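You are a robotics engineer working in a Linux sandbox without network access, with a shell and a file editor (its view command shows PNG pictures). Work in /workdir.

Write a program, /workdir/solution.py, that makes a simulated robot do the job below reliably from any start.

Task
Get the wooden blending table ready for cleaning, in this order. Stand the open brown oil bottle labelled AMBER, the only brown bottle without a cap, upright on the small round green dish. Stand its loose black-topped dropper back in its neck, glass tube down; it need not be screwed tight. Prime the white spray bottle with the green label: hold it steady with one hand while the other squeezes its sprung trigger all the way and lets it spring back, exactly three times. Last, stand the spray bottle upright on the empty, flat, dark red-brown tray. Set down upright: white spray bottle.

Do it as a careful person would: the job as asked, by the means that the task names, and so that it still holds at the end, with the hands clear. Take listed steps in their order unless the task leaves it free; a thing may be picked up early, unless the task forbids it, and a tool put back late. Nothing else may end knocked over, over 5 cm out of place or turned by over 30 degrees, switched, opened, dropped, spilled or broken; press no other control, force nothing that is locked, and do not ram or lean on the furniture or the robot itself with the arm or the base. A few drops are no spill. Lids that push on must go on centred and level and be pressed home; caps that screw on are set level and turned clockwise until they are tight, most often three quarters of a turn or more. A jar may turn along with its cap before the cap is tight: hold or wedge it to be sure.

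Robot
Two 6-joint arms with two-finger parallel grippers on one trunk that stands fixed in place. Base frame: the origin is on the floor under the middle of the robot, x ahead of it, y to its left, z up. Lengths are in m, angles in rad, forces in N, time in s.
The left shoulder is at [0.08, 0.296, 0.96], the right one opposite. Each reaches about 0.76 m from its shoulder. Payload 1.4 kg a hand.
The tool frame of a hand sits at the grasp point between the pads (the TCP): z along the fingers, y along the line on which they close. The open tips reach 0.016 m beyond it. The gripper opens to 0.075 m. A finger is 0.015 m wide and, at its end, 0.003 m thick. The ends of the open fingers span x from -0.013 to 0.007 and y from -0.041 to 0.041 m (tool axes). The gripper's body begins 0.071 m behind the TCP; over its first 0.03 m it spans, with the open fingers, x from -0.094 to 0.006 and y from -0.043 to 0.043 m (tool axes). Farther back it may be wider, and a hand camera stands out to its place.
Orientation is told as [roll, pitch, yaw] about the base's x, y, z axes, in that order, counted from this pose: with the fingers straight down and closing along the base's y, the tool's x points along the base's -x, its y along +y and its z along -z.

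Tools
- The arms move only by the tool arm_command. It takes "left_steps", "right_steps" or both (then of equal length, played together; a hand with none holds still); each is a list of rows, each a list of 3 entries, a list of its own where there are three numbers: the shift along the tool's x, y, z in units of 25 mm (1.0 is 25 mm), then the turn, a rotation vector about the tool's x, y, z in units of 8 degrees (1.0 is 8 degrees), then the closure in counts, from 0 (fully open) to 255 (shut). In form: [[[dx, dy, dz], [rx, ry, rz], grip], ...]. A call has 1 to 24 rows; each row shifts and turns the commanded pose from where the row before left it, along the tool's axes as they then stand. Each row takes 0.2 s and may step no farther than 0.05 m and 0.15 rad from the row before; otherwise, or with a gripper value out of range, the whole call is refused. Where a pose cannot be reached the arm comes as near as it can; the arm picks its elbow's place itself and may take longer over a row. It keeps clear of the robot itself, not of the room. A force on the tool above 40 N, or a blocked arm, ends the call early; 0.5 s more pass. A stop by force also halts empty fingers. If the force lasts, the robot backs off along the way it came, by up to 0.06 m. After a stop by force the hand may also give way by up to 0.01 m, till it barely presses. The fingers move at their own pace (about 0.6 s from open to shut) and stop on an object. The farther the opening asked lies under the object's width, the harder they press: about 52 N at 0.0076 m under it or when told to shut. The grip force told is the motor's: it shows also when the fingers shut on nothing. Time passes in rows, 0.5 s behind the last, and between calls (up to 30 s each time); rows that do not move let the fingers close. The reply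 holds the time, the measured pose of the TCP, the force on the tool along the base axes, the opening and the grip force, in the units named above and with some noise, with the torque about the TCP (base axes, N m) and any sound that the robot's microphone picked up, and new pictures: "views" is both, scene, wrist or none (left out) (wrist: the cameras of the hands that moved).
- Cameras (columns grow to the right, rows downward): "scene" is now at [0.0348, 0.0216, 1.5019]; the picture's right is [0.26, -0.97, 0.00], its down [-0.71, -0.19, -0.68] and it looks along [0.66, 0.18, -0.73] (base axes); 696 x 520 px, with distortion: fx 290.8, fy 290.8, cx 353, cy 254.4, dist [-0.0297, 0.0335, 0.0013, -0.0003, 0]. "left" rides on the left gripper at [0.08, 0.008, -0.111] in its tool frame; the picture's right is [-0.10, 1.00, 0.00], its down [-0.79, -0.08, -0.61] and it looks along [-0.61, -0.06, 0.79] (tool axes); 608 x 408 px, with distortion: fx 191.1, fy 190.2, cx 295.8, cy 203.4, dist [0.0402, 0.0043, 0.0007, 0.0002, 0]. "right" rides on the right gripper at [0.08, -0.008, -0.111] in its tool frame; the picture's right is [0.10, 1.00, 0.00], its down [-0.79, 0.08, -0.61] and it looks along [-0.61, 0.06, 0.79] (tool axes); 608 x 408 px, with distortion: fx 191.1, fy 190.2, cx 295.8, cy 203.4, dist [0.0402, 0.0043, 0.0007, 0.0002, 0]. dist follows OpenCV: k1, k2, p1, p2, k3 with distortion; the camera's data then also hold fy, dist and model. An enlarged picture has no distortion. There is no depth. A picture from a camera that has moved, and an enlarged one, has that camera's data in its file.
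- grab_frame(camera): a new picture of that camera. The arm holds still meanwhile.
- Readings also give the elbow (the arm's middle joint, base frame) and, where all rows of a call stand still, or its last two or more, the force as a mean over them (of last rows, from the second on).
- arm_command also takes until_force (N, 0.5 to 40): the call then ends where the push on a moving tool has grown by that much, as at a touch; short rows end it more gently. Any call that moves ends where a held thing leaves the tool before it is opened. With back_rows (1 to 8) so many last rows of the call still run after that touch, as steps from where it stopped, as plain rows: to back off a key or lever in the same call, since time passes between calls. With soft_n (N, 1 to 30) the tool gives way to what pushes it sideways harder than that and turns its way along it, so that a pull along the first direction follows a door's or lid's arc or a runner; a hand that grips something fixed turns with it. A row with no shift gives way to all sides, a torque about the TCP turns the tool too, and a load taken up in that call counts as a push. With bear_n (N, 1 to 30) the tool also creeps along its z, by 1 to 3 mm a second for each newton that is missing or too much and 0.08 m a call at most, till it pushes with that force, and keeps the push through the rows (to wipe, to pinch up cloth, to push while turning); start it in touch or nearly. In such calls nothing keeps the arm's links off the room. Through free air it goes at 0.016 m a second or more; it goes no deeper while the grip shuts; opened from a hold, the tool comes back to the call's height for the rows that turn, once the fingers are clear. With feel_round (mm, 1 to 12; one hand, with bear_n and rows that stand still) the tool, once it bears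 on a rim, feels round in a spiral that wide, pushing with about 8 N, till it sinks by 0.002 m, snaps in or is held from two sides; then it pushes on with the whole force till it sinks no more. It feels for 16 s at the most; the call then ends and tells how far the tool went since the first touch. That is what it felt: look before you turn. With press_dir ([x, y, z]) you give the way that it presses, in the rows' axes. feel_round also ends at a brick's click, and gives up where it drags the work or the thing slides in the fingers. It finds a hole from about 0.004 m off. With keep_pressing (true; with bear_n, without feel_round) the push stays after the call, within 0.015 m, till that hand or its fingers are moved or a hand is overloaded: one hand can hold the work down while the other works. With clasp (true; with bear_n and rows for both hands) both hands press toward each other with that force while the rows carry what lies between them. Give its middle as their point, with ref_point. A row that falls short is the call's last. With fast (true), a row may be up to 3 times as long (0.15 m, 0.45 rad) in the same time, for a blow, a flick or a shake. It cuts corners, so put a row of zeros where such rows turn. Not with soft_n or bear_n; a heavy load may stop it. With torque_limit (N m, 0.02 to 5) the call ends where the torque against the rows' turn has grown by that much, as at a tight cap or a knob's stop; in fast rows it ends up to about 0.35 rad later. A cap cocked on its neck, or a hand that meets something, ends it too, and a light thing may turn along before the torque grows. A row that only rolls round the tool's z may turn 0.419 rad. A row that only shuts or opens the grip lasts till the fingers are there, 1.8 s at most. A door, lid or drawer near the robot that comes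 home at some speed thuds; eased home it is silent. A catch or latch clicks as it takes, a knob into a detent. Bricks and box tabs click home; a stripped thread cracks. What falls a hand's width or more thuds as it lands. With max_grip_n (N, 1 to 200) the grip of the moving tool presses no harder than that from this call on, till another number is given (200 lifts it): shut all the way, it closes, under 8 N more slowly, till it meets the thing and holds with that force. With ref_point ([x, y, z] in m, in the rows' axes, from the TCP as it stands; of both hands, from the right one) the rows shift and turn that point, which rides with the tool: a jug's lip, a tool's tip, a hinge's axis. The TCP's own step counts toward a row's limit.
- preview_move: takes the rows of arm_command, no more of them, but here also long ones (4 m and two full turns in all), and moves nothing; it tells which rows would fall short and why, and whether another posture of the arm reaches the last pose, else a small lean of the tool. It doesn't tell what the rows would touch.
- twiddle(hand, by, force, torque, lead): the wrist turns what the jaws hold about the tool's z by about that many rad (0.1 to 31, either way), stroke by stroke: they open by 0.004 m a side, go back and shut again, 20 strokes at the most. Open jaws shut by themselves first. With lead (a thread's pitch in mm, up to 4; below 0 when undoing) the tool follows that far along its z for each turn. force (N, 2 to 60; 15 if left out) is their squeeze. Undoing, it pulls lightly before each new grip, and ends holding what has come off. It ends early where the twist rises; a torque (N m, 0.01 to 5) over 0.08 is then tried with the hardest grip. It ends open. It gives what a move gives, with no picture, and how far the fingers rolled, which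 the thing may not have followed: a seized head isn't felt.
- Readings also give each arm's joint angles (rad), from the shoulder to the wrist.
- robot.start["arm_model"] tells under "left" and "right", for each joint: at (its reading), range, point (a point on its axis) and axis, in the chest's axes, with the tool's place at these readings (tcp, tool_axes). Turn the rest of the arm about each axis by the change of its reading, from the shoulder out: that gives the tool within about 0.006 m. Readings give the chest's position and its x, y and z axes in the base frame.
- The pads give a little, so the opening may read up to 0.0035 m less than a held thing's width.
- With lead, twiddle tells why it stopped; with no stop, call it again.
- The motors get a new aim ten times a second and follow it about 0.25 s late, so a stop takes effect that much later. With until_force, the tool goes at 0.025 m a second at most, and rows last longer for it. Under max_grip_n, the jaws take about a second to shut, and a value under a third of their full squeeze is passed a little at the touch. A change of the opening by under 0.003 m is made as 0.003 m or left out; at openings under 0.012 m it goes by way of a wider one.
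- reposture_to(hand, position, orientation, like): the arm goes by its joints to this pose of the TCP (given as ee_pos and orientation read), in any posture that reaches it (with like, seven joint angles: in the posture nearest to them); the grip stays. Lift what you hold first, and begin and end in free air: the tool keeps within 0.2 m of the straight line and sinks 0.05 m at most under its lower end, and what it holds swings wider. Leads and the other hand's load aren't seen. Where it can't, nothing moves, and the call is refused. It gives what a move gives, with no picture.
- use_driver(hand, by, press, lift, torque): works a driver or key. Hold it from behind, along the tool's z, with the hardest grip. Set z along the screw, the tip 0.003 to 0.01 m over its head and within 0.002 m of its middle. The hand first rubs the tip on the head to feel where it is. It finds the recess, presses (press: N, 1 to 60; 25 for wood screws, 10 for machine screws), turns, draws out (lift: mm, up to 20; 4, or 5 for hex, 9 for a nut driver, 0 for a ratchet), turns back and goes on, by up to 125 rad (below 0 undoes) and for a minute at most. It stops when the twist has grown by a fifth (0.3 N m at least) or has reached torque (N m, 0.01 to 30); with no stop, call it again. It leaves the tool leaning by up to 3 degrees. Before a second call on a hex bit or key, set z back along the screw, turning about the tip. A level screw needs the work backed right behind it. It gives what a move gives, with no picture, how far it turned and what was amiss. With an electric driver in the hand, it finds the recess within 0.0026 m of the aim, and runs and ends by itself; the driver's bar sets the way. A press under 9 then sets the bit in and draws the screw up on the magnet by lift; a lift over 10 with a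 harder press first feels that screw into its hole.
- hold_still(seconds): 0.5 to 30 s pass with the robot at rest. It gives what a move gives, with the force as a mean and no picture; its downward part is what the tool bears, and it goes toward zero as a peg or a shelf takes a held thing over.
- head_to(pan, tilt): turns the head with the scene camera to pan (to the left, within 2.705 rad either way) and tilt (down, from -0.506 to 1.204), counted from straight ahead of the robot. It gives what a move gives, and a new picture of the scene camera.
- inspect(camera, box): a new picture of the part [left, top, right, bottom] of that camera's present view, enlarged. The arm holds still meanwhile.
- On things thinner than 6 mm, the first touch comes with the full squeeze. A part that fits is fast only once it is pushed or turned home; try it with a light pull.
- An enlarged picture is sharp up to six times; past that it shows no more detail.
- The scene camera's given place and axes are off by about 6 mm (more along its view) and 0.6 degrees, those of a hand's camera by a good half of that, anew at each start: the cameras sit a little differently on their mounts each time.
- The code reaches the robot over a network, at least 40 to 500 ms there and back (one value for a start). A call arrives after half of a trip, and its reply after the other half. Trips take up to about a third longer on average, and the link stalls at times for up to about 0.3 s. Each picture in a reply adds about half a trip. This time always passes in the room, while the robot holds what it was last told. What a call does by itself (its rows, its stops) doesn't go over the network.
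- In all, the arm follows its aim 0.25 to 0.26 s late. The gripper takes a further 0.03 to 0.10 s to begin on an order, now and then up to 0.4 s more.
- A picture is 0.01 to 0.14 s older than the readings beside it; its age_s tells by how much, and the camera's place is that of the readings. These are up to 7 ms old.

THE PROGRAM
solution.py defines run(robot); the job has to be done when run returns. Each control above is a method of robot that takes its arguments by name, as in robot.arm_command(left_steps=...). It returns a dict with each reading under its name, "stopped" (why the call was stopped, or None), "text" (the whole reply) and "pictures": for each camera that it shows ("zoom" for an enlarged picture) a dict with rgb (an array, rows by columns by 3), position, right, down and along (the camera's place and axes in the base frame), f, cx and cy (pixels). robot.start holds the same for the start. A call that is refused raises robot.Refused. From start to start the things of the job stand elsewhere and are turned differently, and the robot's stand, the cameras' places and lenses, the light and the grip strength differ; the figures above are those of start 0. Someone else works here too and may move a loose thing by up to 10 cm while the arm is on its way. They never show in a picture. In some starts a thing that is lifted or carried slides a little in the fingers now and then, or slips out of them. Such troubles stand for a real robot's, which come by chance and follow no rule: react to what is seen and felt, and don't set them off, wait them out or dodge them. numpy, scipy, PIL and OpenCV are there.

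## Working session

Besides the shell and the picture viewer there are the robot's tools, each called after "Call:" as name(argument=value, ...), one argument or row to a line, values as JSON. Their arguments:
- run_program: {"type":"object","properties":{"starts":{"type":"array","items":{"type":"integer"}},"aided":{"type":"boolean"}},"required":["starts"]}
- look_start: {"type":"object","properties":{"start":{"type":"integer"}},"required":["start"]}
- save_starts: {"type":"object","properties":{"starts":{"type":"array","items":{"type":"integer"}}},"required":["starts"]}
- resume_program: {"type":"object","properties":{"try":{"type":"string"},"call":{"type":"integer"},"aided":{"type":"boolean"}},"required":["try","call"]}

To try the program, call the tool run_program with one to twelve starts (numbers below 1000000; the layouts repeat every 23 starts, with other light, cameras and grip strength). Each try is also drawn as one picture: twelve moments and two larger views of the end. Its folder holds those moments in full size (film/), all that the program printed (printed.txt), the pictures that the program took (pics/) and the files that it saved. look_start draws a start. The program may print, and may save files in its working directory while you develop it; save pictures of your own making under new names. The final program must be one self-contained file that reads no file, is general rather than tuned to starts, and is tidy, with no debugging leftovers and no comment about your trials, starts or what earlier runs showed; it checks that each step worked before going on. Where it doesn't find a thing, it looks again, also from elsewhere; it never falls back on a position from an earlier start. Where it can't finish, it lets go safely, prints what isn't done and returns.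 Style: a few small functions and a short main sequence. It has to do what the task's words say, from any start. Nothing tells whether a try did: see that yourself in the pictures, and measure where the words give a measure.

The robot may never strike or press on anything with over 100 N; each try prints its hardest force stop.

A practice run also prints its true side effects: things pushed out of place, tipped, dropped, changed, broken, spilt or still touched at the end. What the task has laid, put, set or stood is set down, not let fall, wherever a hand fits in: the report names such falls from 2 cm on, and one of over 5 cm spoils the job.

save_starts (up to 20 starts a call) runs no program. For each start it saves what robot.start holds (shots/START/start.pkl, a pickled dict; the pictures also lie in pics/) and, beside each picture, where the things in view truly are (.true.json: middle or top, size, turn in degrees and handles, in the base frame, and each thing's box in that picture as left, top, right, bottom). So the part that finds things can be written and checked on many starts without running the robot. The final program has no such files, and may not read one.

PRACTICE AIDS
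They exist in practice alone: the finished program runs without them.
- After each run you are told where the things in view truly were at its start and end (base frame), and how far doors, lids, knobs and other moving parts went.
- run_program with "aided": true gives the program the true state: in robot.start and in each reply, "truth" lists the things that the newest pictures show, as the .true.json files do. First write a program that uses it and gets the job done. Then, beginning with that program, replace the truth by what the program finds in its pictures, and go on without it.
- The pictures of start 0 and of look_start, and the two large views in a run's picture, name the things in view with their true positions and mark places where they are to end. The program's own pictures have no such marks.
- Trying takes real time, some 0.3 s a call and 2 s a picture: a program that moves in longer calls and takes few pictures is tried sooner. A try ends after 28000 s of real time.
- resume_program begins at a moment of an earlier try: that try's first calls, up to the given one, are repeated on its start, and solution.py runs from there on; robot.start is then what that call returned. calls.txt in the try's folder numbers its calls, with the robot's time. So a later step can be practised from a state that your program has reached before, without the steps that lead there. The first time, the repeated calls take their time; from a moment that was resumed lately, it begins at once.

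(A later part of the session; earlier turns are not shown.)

```bash
cd /workdir; ls dev src; cat src/60_plan.py
```

```text
dev:
_lib.py
arm0.py
base.py
big.py
build.sh
c2.py
c3.py
c4.py
calib.py
chk1.py
chk2.py
chk3.py
chk4.py
cm.py
col.py
d1.py
d2.py
data.py
dbg.py
dbg2.py
e.py
e1.py
e2.py
e3.py
e4.py
e5.py
e6.py
e7.py
e8.py
e9.py
ed.py
f1.py
f2.py
f3.py
f4.py
f5.py
f6.py
f7.py
g1.py
g2.py
g3.py
g4.py
g5.py
g6.py
h1.py
hook.py
joints.py
kick.py
lay0.pkl
lay1.pkl
lay10.pkl
lay11.pkl
lay12.pkl
lay13.pkl
lay14.pkl
lay15.pkl
lay16.pkl
lay17.pkl
lay18.pkl
lay19.pkl
lay2.pkl
lay20.pkl
lay21.pkl
lay22.pkl
lay3.pkl
lay4.pkl
lay5.pkl
lay6.pkl
lay7.pkl
lay8.pkl
lay9.pkl
ln.py
ln2.py
loose.py
manh.py
mkrep.py
mont.py
ms.py
mv.py
np.py
offc.py
only2.py
p.sh
p58.py
pl.py
pl2.py
pl3.py
probe.py
probe2.py
prof.py
q1.py
qs.py
rect.py
redo.py
rel.py
req.py
res.py
sh2.py
show.py
sim.py
slid.py
sol_021.py
sol_032.py
sol_048.py
sp1.py
sp2.py
sp3.py
sp4.py
src_027
src_031
src_032
src_039
src_041
src_043
src_046
st.py
t1.py
t2.py
t3.py
t4.py
t5.py
tb.py
tb2.py
tb3.py
tb4.py
tl.py
tl2.py
tl3.py
tl4.py
topple.py
tr.py
v1.py
v2.py
v3.py
v4.py
v5.py
v6.py
v7.py
v8.py
w1.py
w2.py
w3.py
z1.py
z2.py

src:
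10_head.py
20_view.py
30_shapes.py
40_fit.py
45_find.py
50_arm.py
60_plan.py
65_bench.py
70_moves.py
80_main.py


# ---------------------------------------------------------------- planning
# An obstacle is an upright rounded block: x, y, yaw, half length, half width, rounding, bottom, top.

BLOCKS = {  # ahead of the middle, half length, half width, rounding, bottom, top
    "bottle": [(0, 0, 0, 0.022, 0, 0.093)],
    "dropper": [(0, 0, 0, 0.018, 0, 0.112)],
    "dish": [(0, 0, 0, 0.03, -0.1, -0.005)],
    "tray": [(0, 0.065, 0.045, 0, -0.1, -0.005)],
    "spray": [(0, 0.022, 0, 0.03, 0, 0.14), (0, 0, 0, 0.026, 0.14, 0.2), (0.01, 0.038, 0, 0.014, 0.2, 0.27)],
    "fallen bottle": [(-0.01, 0.026, 0, 0.022, 0, 0.045)],
    "fallen dropper": [(-0.02, 0.045, 0, 0.012, 0, 0.026)],
}
LOADS = {  # the carried thing as balls
    "bottle": np.array([(0, 0, z, 22) for z in (25, 65)]) / 1000,
    "dropper": np.array([(0, 0, z, 8) for z in (8, 35, 70)]) / 1000,
    "spray": np.array([(x, 0, z, 30) for x in (-22, 22) for z in (32, 70, 110)] + [(x, 0, 245, 25) for x in (-20, 38)]) / 1000,
    "fallen bottle": np.array([(x, 0, 22, 22) for x in (-36, 14)]) / 1000,
    "fallen dropper": np.array([(x, 0, 13, 11) for x in (-65, -30, 0, 25)]) / 1000,
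}

# height on the thing, distance short of its axis, pitch, heading from the thing's x, jaw opening, width when
# held, force, stand-off behind and above, how much the planner dislikes it, and offset along the thing's x.
Grasp = namedtuple("Grasp", "height short pitch heading opening width force back up cost ahead", defaults=[0])
AROUND = np.arange(0, 360, 10) * DEG
BODY = [Grasp(0.065, 0.012, 20 * DEG, h, OPEN, 0.058, 45, 0.095, 0.05, 0) for h in (0, np.pi)]
GRASPS = {
    "bottle": [Grasp(0.056, short, p * DEG, h, OPEN, 0.043, 20, 0.075, 0.05, (35 - p) / 50 + 200 * short)
               for p, short in ((20, 0), (25, 0), (30, 0), (35, 0), (20, 0.005), (20, 0.01)) for h in AROUND],
    "dropper": [Grasp(0.076, 0, p * DEG, h, opening, 0.027, 20, 0.05, 0.08, (45 - p) / 50 + (opening < OPEN))
                for opening in (OPEN, 0.05) for p in (25, 30, 35, 40, 45) for h in AROUND],
    "spray": BODY + [Grasp(0.187, -0.005, 0, h * DEG, 0.056, 0.03, 45, 0.094, 0, 1.5 + 0.7 * (abs(h) > 80))
                     for h in (*range(-90, 91, 15), 180)],
    "fallen bottle": [Grasp(0.025 if p < 50 else 0.029, 0, p * DEG, h, 0.068, 0.043, 20, 0.03, 0.06, (75 - p) / 80)
                      for p in (35, 45, 55, 65, 75) for h in (0, np.pi)],
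    "fallen dropper": [Grasp(0.019 if p < 50 else 0.024, 0, p * DEG, h, 0.044, 0.027, 20, 0.03, 0.06, (75 - p) / 80)
                       for p in (38, 45, 55, 65, 75) for h in (0, np.pi)],
}
RIGHTING = {  # a grasp on the fallen thing, and the same once the thing is upright
    "bottle": (Grasp(0.029, 0.002, 110 * DEG, 0, 0.068, 0.043, 20, -0.012, 0.05, 0), GRASPS["bottle"][0]._replace(short=0.007)),
    "dropper": (Grasp(0.024, 0.002, 115 * DEG, 0, 0.044, 0.027, 20, -0.012, 0.05, 0), GRASPS["dropper"][0]._replace(short=0.011)),
}
LIFT = {"bottle": 0.028, "dropper": 0.112, "spray": 0.044, "fallen bottle": 0.028, "fallen dropper": 0.028}
HOLDS = [BODY[0]._replace(short=0.015), BODY[1]._replace(short=0.024, cost=0.2)]  # the second keeps clear of the trigger
PINCHES = [Grasp(0.204, 0.003, 10 * DEG, h, OPEN, 0.0505, 60, 0.07, 0, 0, 0.0145) for h in (-np.pi / 2, np.pi / 2)]
TIGHT, ROOMY = 0.014, 0.04
Carry = namedtuple("Carry", "arm kind grasp source goal")


def yaw_of(pose):
    return bearing(pose.R[:, 0])


def blocks_of(kind, pose):
    yaw = yaw_of(pose)
    return [(*(pose.p + ahead * level(yaw))[:2], yaw, *size, pose.p[2] + low, pose.p[2] + high)
            for ahead, *size, low, high in BLOCKS[kind]]


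def gaps(balls, blocks):
    """The distance from each ball to the nearest block."""
    x, y, z, radius = np.moveaxis(balls, -1, 0)
    least = np.ones_like(x)
    for bx, by, yaw, long, wide, rounding, low, high in blocks:
        c, s = np.cos(yaw), np.sin(yaw)
        along, across = np.abs((x - bx) * c + (y - by) * s) - long, np.abs((y - by) * c - (x - bx) * s) - wide
        beside, above = np.hypot(along.clip(0), across.clip(0)) - rounding, np.maximum(low - z, z - high)
        least = np.minimum(least, np.hypot(beside.clip(0), above.clip(0)) + np.maximum(beside, above).clip(None, 0))
    return least - radius


def room(arm, stances, blocks, load=None, opening=OPEN):
    """For each stance, the clearance of arm and load (-1 out of reach) and the arm's strain."""
    poses = pose_at(stances.reshape(-1, 5))
    reached, strain, links = linkage(arm.base + arm.shift, poses)
    own = hand_balls(opening) if load is None else np.vstack([hand_balls(0.05), load])
    hand = np.dstack([poses.p[reached, None] + own[:, :3] @ poses.R[reached].transpose(0, 2, 1),
                      np.tile(own[:, 3], (reached.sum(), 1))])
    floor = (hand[..., 2] - hand[..., 3]).min(1) - TABLE + 0.02
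    clear = np.full(len(reached), -1.0)
    clear[reached] = np.minimum(gaps(np.hstack([hand, links[reached]]), blocks).min(1), floor)
    return clear.reshape(stances.shape[:-1]), strain.reshape(stances.shape[:-1])


def sweep(arm, a, b, shares):
    """Stances from a to b, swinging about the arm's base; a share is one number, or one for each coordinate."""
    def polar(s):
        d = s[..., :2] - arm.base[:2]
        yaw = np.arctan2(d[..., 1], d[..., 0])
        bend = (s[..., 3] - yaw + np.pi) % (2 * np.pi) - np.pi
        return np.stack([yaw, np.hypot(d[..., 0], d[..., 1]), s[..., 2], bend, s[..., 4]], -1)[..., None, :]

    yaw, far, z, bend, pitch = np.moveaxis(polar(a) + shares.reshape(len(shares), -1) * (polar(b) - polar(a)), -1, 0)
    return np.stack([arm.base[0] + far * np.cos(yaw), arm.base[1] + far * np.sin(yaw), z, yaw + bend, pitch], -1)


def route(arm, a, b, blocks, load=None):
    """The clearance and the stances of a roomy, short way from a to b; a load stays level and at its height."""
    direct = room(arm, sweep(arm, a, b, np.linspace(0.05, 1, 40)), blocks, load)[0].min()
    if direct > ROOMY:
        return direct, [a, b]
    shares, luck = np.linspace(0, 1, 20), np.random.default_rng(0)
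    scatter = np.linspace(0, 1.4, 250)[:, None] * ([0.09, 0.09, 0.07, 0.35, 0.15] if load is None else [0.08, 0.08, 0, 0.3, 0])
    vias = sweep(arm, a, b, np.array([0.5])) + luck.normal(size=scatter.shape) * scatter
    vias = np.vstack([vias, sweep(arm, a, b, luck.integers(0, 3, (60, 5)) / 2)])
    ways = np.hstack([sweep(arm, a, vias, shares), sweep(arm, vias, b, shares)])
    clear = room(arm, ways[:, 2:], blocks, load)[0]
    strides = np.linalg.norm(np.diff(ways[:, 1:], axis=1) * [1, 1, 1, 0.2, 0.2], axis=2)
    costs = (strides * (1 + 40 * np.exp(-clear.clip(-0.03) / 0.015))).sum(1) + 300 * (TIGHT - clear.min(1)).clip(0)
    return clear[costs.argmin()].min(), [a, vias[costs.argmin()], b]


def grasp_stance(grasp, pose):
    heading = yaw_of(pose) + grasp.heading
    return np.r_[place(pose, np.array([grasp.ahead, 0, grasp.height])) - grasp.short * level(heading), heading, grasp.pitch]


def stand_off(grasp, stance):
    """Where the hand waits and looks before it closes in, and where it goes after letting go."""
    heading = stance[..., 3:4]
    return stance + np.concatenate([-grasp.back * np.cos(heading), -grasp.back * np.sin(heading),
                                    0 * heading + grasp.up, 0 * heading, 0 * heading], -1)


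def raised(stance, by):
    return stance + np.multiply.outer(by, [0, 0, 1, 0, 0])


def load_of(kind, grasp):
    hand = pose_at(grasp_stance(grasp, standing([0, 0])))
    return np.c_[(LOADS[kind][:, :3] + TABLE * UP - hand.p) @ hand.R, LOADS[kind][:, 3]]


def merit(arm, grasp, stances, blocks, lifts=0.0):
    """How good it is to grasp or let go at each stance: roomy and unstrained; -inf where it can't be done."""
    off = stand_off(grasp, stances)
    clear, strain = room(arm, np.stack([stances, off, (stances + off) / 2, raised(stances, lifts)], -2), blocks, None, grasp.opening)
    clear = clear.min(-1)
    return np.where(clear > TIGHT, 60 * clear.clip(None, ROOMY) - strain.max(-1), -np.inf)


def put_merits(arm, kind, grasp, goals, blocks):
    """How good each goal is for a thing held with this grasp."""
    feet, headings = np.array([g.p for g in goals]), np.array([yaw_of(g) for g in goals]) + grasp.heading
    ahead = np.c_[np.cos(headings), np.sin(headings), 0 * headings]
    puts = np.c_[feet + grasp.height * UP - grasp.short * ahead, headings, 0 * headings + grasp.pitch]
    merits = merit(arm, grasp, puts, blocks, LIFT[kind] + TABLE - feet[:, 2])
    if kind == "dropper":  # the head and the hand have to see the tube from different sides
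        merits -= 4 * ramp(np.abs(np.cross(ahead, unit(feet * [1, 1, 0]))[:, 2]), 0.65, 0.2)
    return merits


def hover(kind, grasp, pose):
    """The stance in which the thing is carried over this pose."""
    return raised(grasp_stance(grasp, pose), LIFT[kind] + TABLE - pose.p[2])


def plan_carry(arms, kind, pose, goals, costs, blocks, target):
    """The best arm, grasp and goal to carry a thing with, or None. target: the blocks of what it goes onto."""
    options, around = [], blocks + target
    for arm in arms:
        for grasp in GRASPS[kind]:
            pick = grasp_stance(grasp, pose)
            first = merit(arm, grasp, pick, around, LIFT[kind]) - grasp.cost
            if first > -np.inf:
                total = first + put_merits(arm, kind, grasp, goals, blocks) - costs
                options += [(total[k], arm, grasp, goals[k]) for k in np.argsort(-total)[:3] if total[k] > -np.inf]
    for _, arm, grasp, goal in sorted(options, key=lambda option: -option[0])[:12]:
        ways = [(arm.home, stand_off(grasp, grasp_stance(grasp, pose)), around + blocks_of(kind, pose)),
                (hover(kind, grasp, pose), hover(kind, grasp, goal), blocks, load_of(kind, grasp)),
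                (stand_off(grasp, grasp_stance(grasp, goal)), arm.home, around + blocks_of(kind, goal))]
        if all(route(arm, *way)[0] > TIGHT for way in ways):
            return Carry(arm, kind, grasp, pose, goal)
    return None


def priming_merits(arms, poses, blocks):
    """For each pose of the spray bottle, the merit of the best way to prime it, and that way."""
    def merits_of(arm, grasp):
        return merit(arm, grasp, np.array([grasp_stance(grasp, pose) for pose in poses]), blocks) - grasp.cost

    ways = [(holder, hold, squeezer, pinch) for holder, squeezer in (arms, arms[::-1]) for hold in HOLDS for pinch in PINCHES
            if np.sin(hold.heading - pinch.heading) * squeezer.base[1] > 0]
    merits = [merits_of(*way[:2]) + merits_of(*way[2:]) for way in ways]
    return np.max(merits, 0), [ways[k] for k in np.argmax(merits, 0)]
```

```bash
cd /workdir; cat src/70_moves.py
```

```text
# ---------------------------------------------------------------- handling

SLID = {"bottle": 0.028, "dropper": 0.021}  # how far a thing has slid when the pads close on its neck or bulb
AIMS = np.array([0, 1.5, -1.5, 0, 3, -3]) / 1000  # for the tube, in turn, along the head's line of sight
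HEADROOM = 0.042  # under a carrying hand, so that its camera clears the dish even where the arm sags
INSET = 0.07  # how far from the table's edge a thing is stood down
CAGE = 0.036  # an opening that leaves the dropper's collar loose between the pads


def legs(bench, arm, goal, without=(), load=None):
    """The stances on the way to goal, round the things and the other arm; with a load, in short legs."""
    others = [(x, y, 0, 0, 0, r, z - r, z + r) for other in bench.arms if other is not arm for x, y, z, r in other.balls[::2]]
    here, blocks = stance_of(arm.pose), bench.blocks(*without) + others
    clear, stances = route(arm, here, goal, blocks, load)
    if clear < min(0.002, room(arm, here, blocks, load)[0] - 0.002):
        raise Setback(f"the {arm.side} arm has no clear way")
    for a, b in zip(stances, stances[1:]):
        way = sweep(arm, a, b, np.linspace(0.05, 1, 20))
        yield from np.array_split(way, 1 if load is None else 1 + int(np.linalg.norm((way[-1] - way[0]) * [12, 12, 0, 3.5, 0])))


def travel(bench, arm, goal, load=None):
    """Go to a stance; the wrist rolls into and out of steep ones on the spot."""
    def above(stance):
        return np.r_[stance[:2], TABLE + 0.14, bearing(stance[:3] - arm.base), 35 * DEG]

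    if stance_of(arm.pose)[4] > STEEP:
        arm.move(pose_at(above(stance_of(arm.pose))), step=0.03)
    for leg in legs(bench, arm, above(goal) if goal[4] > STEEP else goal, (), load):
        arm.follow(list(map(pose_at, leg)), 0.04 if load is None else 0.02)
    if goal[4] > STEEP:
        arm.move(pose_at(goal), step=0.03)


def leave_start(arm):
    arm.follow([pose_at([0.22, arm.pose.p[1], 1.12, 0, 50 * DEG]), pose_at(arm.home)], 0.04)


def confirm(bench, kind):
    """Check with the scene camera, unless the arms hide it, that a thing still stands where it stood."""
    known = bench.things[kind]
    close = bench.close_up(bench.scene, kind, known, 0.03)
    if kind in bench.seen and shown(close, kind, known) > 0.5:
        seen, quality = locate(close, kind, known, 0.012)
        if quality < 0.3 or apart(seen, known) > 0.008:
            raise Setback(f"the {kind} has been moved")


def sight_in(bench, arm, kind, reach):
    """Correct the arm's pose by where its camera shows a thing of the table."""
    camera, known = bench.cameras[arm], bench.things[kind]
    camera.look()
    seen, quality = locate(bench.close_up(camera, kind, known, reach), kind, known, reach, up=0.015)
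    if quality < 0.25 or np.linalg.norm(seen.p - known.p) > reach + 0.012:
        raise Setback(f"the {kind} is not in front of the hand")
    arm.shift = arm.shift + known.p - seen.p


def close_in(bench, arm, kind, grasp, stance):
    """Bring the open fingers to a stance at a thing, looking twice; the tall spray bottle is best seen from afar."""
    arm.jaws(grasp.opening)
    travel(bench, arm, stand_off(grasp, stance))
    arm.grasp = grasp
    bench.handled.add(kind)
    confirm(bench, kind)
    sight_in(bench, arm, kind, 0.032)
    arm.move(pose_at(stand_off(grasp, stance)), near=0.004)
    if kind != "spray":
        arm.move(pose_at(stance), near=0.003)
    sight_in(bench, arm, kind, 0.012)
    arm.shifts.append(arm.shift)
    if kind == "spray":  # line up once more just before the tips pass the trigger
        arm.move(pose_at(0.62 * stance + 0.38 * stand_off(grasp, stance)), near=0.002)
    arm.move(pose_at(stance), near=0.002)
    if np.linalg.norm(arm.pose.p - stance[:3]) > 0.009:
        raise Setback(f"the {arm.side} hand did not get to the {kind}")


def take_hold(bench, arm, kind, grasp, pose):
    """Grasp a thing; the closing jaws square it to this pose."""
    close_in(bench, arm, kind, grasp, grasp_stance(grasp, pose))
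    arm.jaws(0, grasp.force)
    if abs(arm.width - grasp.width) > 0.007:
        raise Setback(f"the fingers did not get the {kind}")
    arm.holding, bench.things[kind] = min(arm.width, grasp.width) - 0.004 if kind == "spray" else 0.005, pose


def let_go(bench, arm):
    """Open the fingers, draw back the way they came, and go home."""
    if arm.grasp:
        arm.jaws(arm.grasp.opening)
        arm.move(pose_at(stand_off(arm.grasp, stance_of(arm.pose))))
    arm.grasp = bench.load = None
    travel(bench, arm, arm.home)
    arm.shift = np.median(arm.shifts or [np.zeros(3)], 0)


class Load:
    """A thing in a hand."""

    def __init__(self, bench, arm, kind, grasp):
        self.bench, self.arm, self.kind, self.grasp = bench, arm, kind, grasp
        self.source, bench.load = bench.things.pop(kind), self
        self.local = self.as_picked = within(arm.pose, self.source)
        arm.command = Pose(arm.reading.p, arm.command.R)
        self.unloaded, self.backdrop, self.aims = arm.lead, None, cycle(AIMS)

    @property
    def pose(self):
        return riding(self.arm.pose, self.local)

    @property
    def sunk(self):
        """How far the thing hangs under the height at which it is carried."""
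        return TABLE + LIFT[self.kind] - self.pose.p[2]

    @property
    def slid(self):
        """How far the thing has slid down in the fingers."""
        return riding(self.arm.pose, self.as_picked).p[2] - self.pose.p[2]

    def hand_for(self, goal):
        return riding(goal, within(self.pose, self.arm.pose))

    def move(self, goal, **options):
        self.arm.move(self.hand_for(goal), **options)

    def lift(self):
        """Take the weight up little by little, so that the thing stays upright, then raise it."""
        start = self.pose
        for _ in range(15):
            if self.pose.p[2] < start.p[2] + 0.006:
                self.move(shifted(start, 0.012 * UP))
        for _ in range(5):
            if abs(self.sunk) > 0.004:
                self.move(Pose(np.r_[start.p[:2], TABLE + LIFT[self.kind]], start.R))

    def carry_over(self, goal, target):
        """Carry the thing over goal, and see before each leg whether it has slid down in the fingers."""
        for leg in legs(self.bench, self.arm, hover(self.kind, self.grasp, goal), [target], load_of(self.kind, self.grasp)):
            self.sight(None, 0.03)
            if self.sunk > 0.012:
                self.lift()
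            lowest = (self.arm.balls[:, 2] - self.arm.balls[:, 3]).min()
            leg[:, 2] = self.arm.pose.p[2] + max(self.sunk, TABLE + HEADROOM - lowest)
            self.arm.follow(list(map(pose_at, leg)), 0.02)

    def sight_by_hand(self, target, reach):
        """Measure where the bottle or dropper sits in the fingers and where it is over its target."""
        bench, camera, shape = self.bench, self.bench.cameras[self.arm], SHAPES[self.kind]
        if target:
            sight_in(bench, self.arm, target, reach)
        else:
            camera.look()
        picked, spread, tries = riding(self.arm.pose, self.as_picked), spread_of(0.004, 0.02, 0.025), []
        lower = shifted(picked, -SLID[self.kind] * UP)
        if self.arm.width < self.grasp.width - 0.008 and self.slid < 0.009:
            self.local = within(self.arm.pose, lower)
        for guess in (self.pose, lower):
            close = camera.zoom(cloud_of(self.kind, guess), 0.02)
            tries.append((close, *fit(close, shape, picked, spread, slide(close, shape, guess, 0.018)[1])))
            if tries[-1][2] > 0.35:
                break
        close, pose, quality = max(tries, key=lambda found: found[2])
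        if target == "bottle":
            side = bench.scene.zoom(place(pose, np.outer([-0.02, 0.06], UP)), 0.015)
            pose = fit_tube(side, self.backdrop, pose, level(bearing(pose.p - close.view.position)))
        if quality > 0.3:
            self.local = within(self.arm.pose, pose)

    def sight_by_head(self, reach, stands=False):
        """Measure how the spray bottle hangs in the fingers; the arm tells its distance, or else the ground it stands on."""
        self.bench.cameras[self.arm].look()
        spread = spread_of(0.03, 0.001 if stands else 0.03, 0.08, 0.3)
        for guess in (self.pose, shifted(self.pose, -0.045 * UP)):
            close = self.bench.scene.zoom(cloud_of("spray", guess), reach + 0.01)
            seen, quality = fit(close, SHAPES["spray"], guess, spread, locate(close, "spray", guess, reach)[0], rounds=4)
            if quality > 0.55:
                break
        else:
            return
        ray, grasped = place(seen, middle_of(SHAPES["spray"])) - close.view.position, self.grasp.height * UP
        miss, known = place(seen, grasped) - place(self.pose, grasped), UP if stands else ray * [1, 1, 0]
        back = -ray * (miss @ known) / (ray @ known)
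        self.arm.shift = self.arm.shift + (miss + back) * [1, 1, 0]
        seen = shifted(seen, back)
        if not stands:
            seen = fit(close, SHAPES["spray"], seen, spread_of(0.001, 0.03, 0.15, 0.3), rounds=3, pivot=grasped)[0]
        self.local = within(self.arm.pose, seen)
        if self.slid > 0.035 and self.sunk > 0.03:
            self.arm.lose_hold()

    def sight(self, target, reach):
        if self.kind == "spray":
            self.sight_by_head(reach)
        else:
            self.sight_by_hand(target, reach)

    def align(self, goal, target, above, near):
        """Bring the thing to stand square over goal."""
        for reach in (0.03, 0.01, 0.01, 0.01):
            self.sight(target, reach)
            if reach < 0.03 and apart(self.pose, goal) < near:
                return
            self.move(shifted(goal, above * UP), near=0.0012)

    def lower(self, goal):
        """Go down till something bears the thing."""
        self.move(shifted(goal, 0.006 * UP), step=0.008, near=0.004)
        if self.kind != "spray":  # the other things are too light to bend the arm
            self.unloaded = self.arm.lead
        self.arm.ease(self.hand_for(shifted(goal, -0.006 * UP)), self.unloaded)
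        rest = self.pose
        self.local = within(self.arm.pose, Pose(np.r_[rest.p[:2], goal.p[2]], rest.R))
        if rest.p[2] > goal.p[2] + (0.014 if self.kind == "spray" else 0.008):
            raise Setback(f"the {self.kind} came to rest too high")

    def thread(self, goal):
        """Picture the space over the neck without the tube, then lead the tube down till the collar is at the rim."""
        above, goal = self.pose, shifted(goal, next(self.aims) * level(bearing(goal.p)))
        self.move(shifted(above, 0.045 * UP))
        self.backdrop = self.bench.scene.zoom(place(goal, np.outer([0.06, 0.14], UP)), 0.02)
        self.move(above, near=0.004)
        self.align(goal, "bottle", 0.083, 0.0012)
        for height in (0.079, 0.076, 0.074, 0.071, 0.066, 0.06, 0.052, 0.035, 0.02):
            self.move(shifted(goal, height * UP), step=0.008)
            if self.pose.p[2] > goal.p[2] + height + 0.007:
                raise Setback("the tube missed the neck")
        self.move(shifted(goal, 0.0095 * UP), step=0.008, near=0.001)

    def release(self):
        """Let the ground take the whole weight, upright and clear of the table's edge, and open the fingers."""
        arm, foot, inmost = self.arm, self.pose.p, min(self.source.p[0], self.bench.edge + INSET)
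        upright = self.hand_for(standing([max(foot[0], inmost), foot[1]], yaw_of(self.pose)))
        for _ in range(14):
            if arm.command.p[2] > riding(arm.reading, self.unloaded).p[2] + 0.012:
                arm.move(Pose(np.r_[upright.p[:2], arm.pose.p[2] - 0.012], upright.R), step=0.008)
        held = arm.width > 0.005
        arm.jaws(self.grasp.opening)
        if held and self.kind == "spray":
            self.duck()

    def duck(self):
        """If the spray bottle has slid, bring the open hand back down it, or it would hook the head as it draws back."""
        *tcp, heading, pitch = stance_of(self.arm.pose)
        high = tcp[2] - TABLE - self.grasp.height - 0.004
        if high > 0.006:
            back = 0.5 * high + 0.1 * max(self.grasp.pitch - pitch, 0)
            self.arm.move(pose_at(np.r_[tcp - high * UP - back * level(heading), heading, self.grasp.pitch]), near=0.004)

    def set_down(self, goal, target):
        """Carry the thing over goal and lower it there; the fingers stay shut."""
        self.carry_over(goal, target)
        if target:
            confirm(self.bench, target)
        if target == "bottle":
            self.thread(goal)
        else:
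            self.align(goal, target, 0.018, 0.003 if target else 0.008)
            self.lower(goal)
        if target == "tray":
            self.sight_by_head(0.015, stands=True)
            if apart(self.pose, goal) > 0.011 or lean(self.pose) > 5 * DEG:
                raise Setback("the spray bottle is not in the middle of the tray")
        self.bench.stand(self.kind, goal, bool(target))


def collar_down(bench, arm):
    """Whether the hand's camera shows the dropper upright, with its collar down over the neck."""
    sight_in(bench, arm, "bottle", 0.006)
    seat = shifted(bench.things["bottle"], SEAT["bottle"] * UP)
    close = bench.cameras[arm].zoom(cloud_of("dropper", seat), 0.02)
    pose, quality = fit(close, SHAPES["dropper"], seat, spread_of(0.002, 0.002, 0.03))
    return quality > 0.47 and lean(pose) < 5 * DEG and pose.p[2] < seat.p[2] + 0.0015


def settle(bench, arm, stance):
    """Leave the collar loose on the rim and nudge it from both sides till it sinks over the neck."""
    arm.jaws(CAGE)
    middle, ahead = pose_at(raised(stance, 0.004)), level(stance[3])
    for _ in range(8):
        bench.seated = collar_down(bench, arm)
        if bench.seated:
            return
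        confirm(bench, "bottle")
        for along, aside in ((-3, -8), (3, -8), (3, 8), (-3, 8), (0, 0)):
            arm.move(shifted(middle, (along * ahead + aside * middle.R[:, 1]) / 1000), step=0.006, near=0.002)
```

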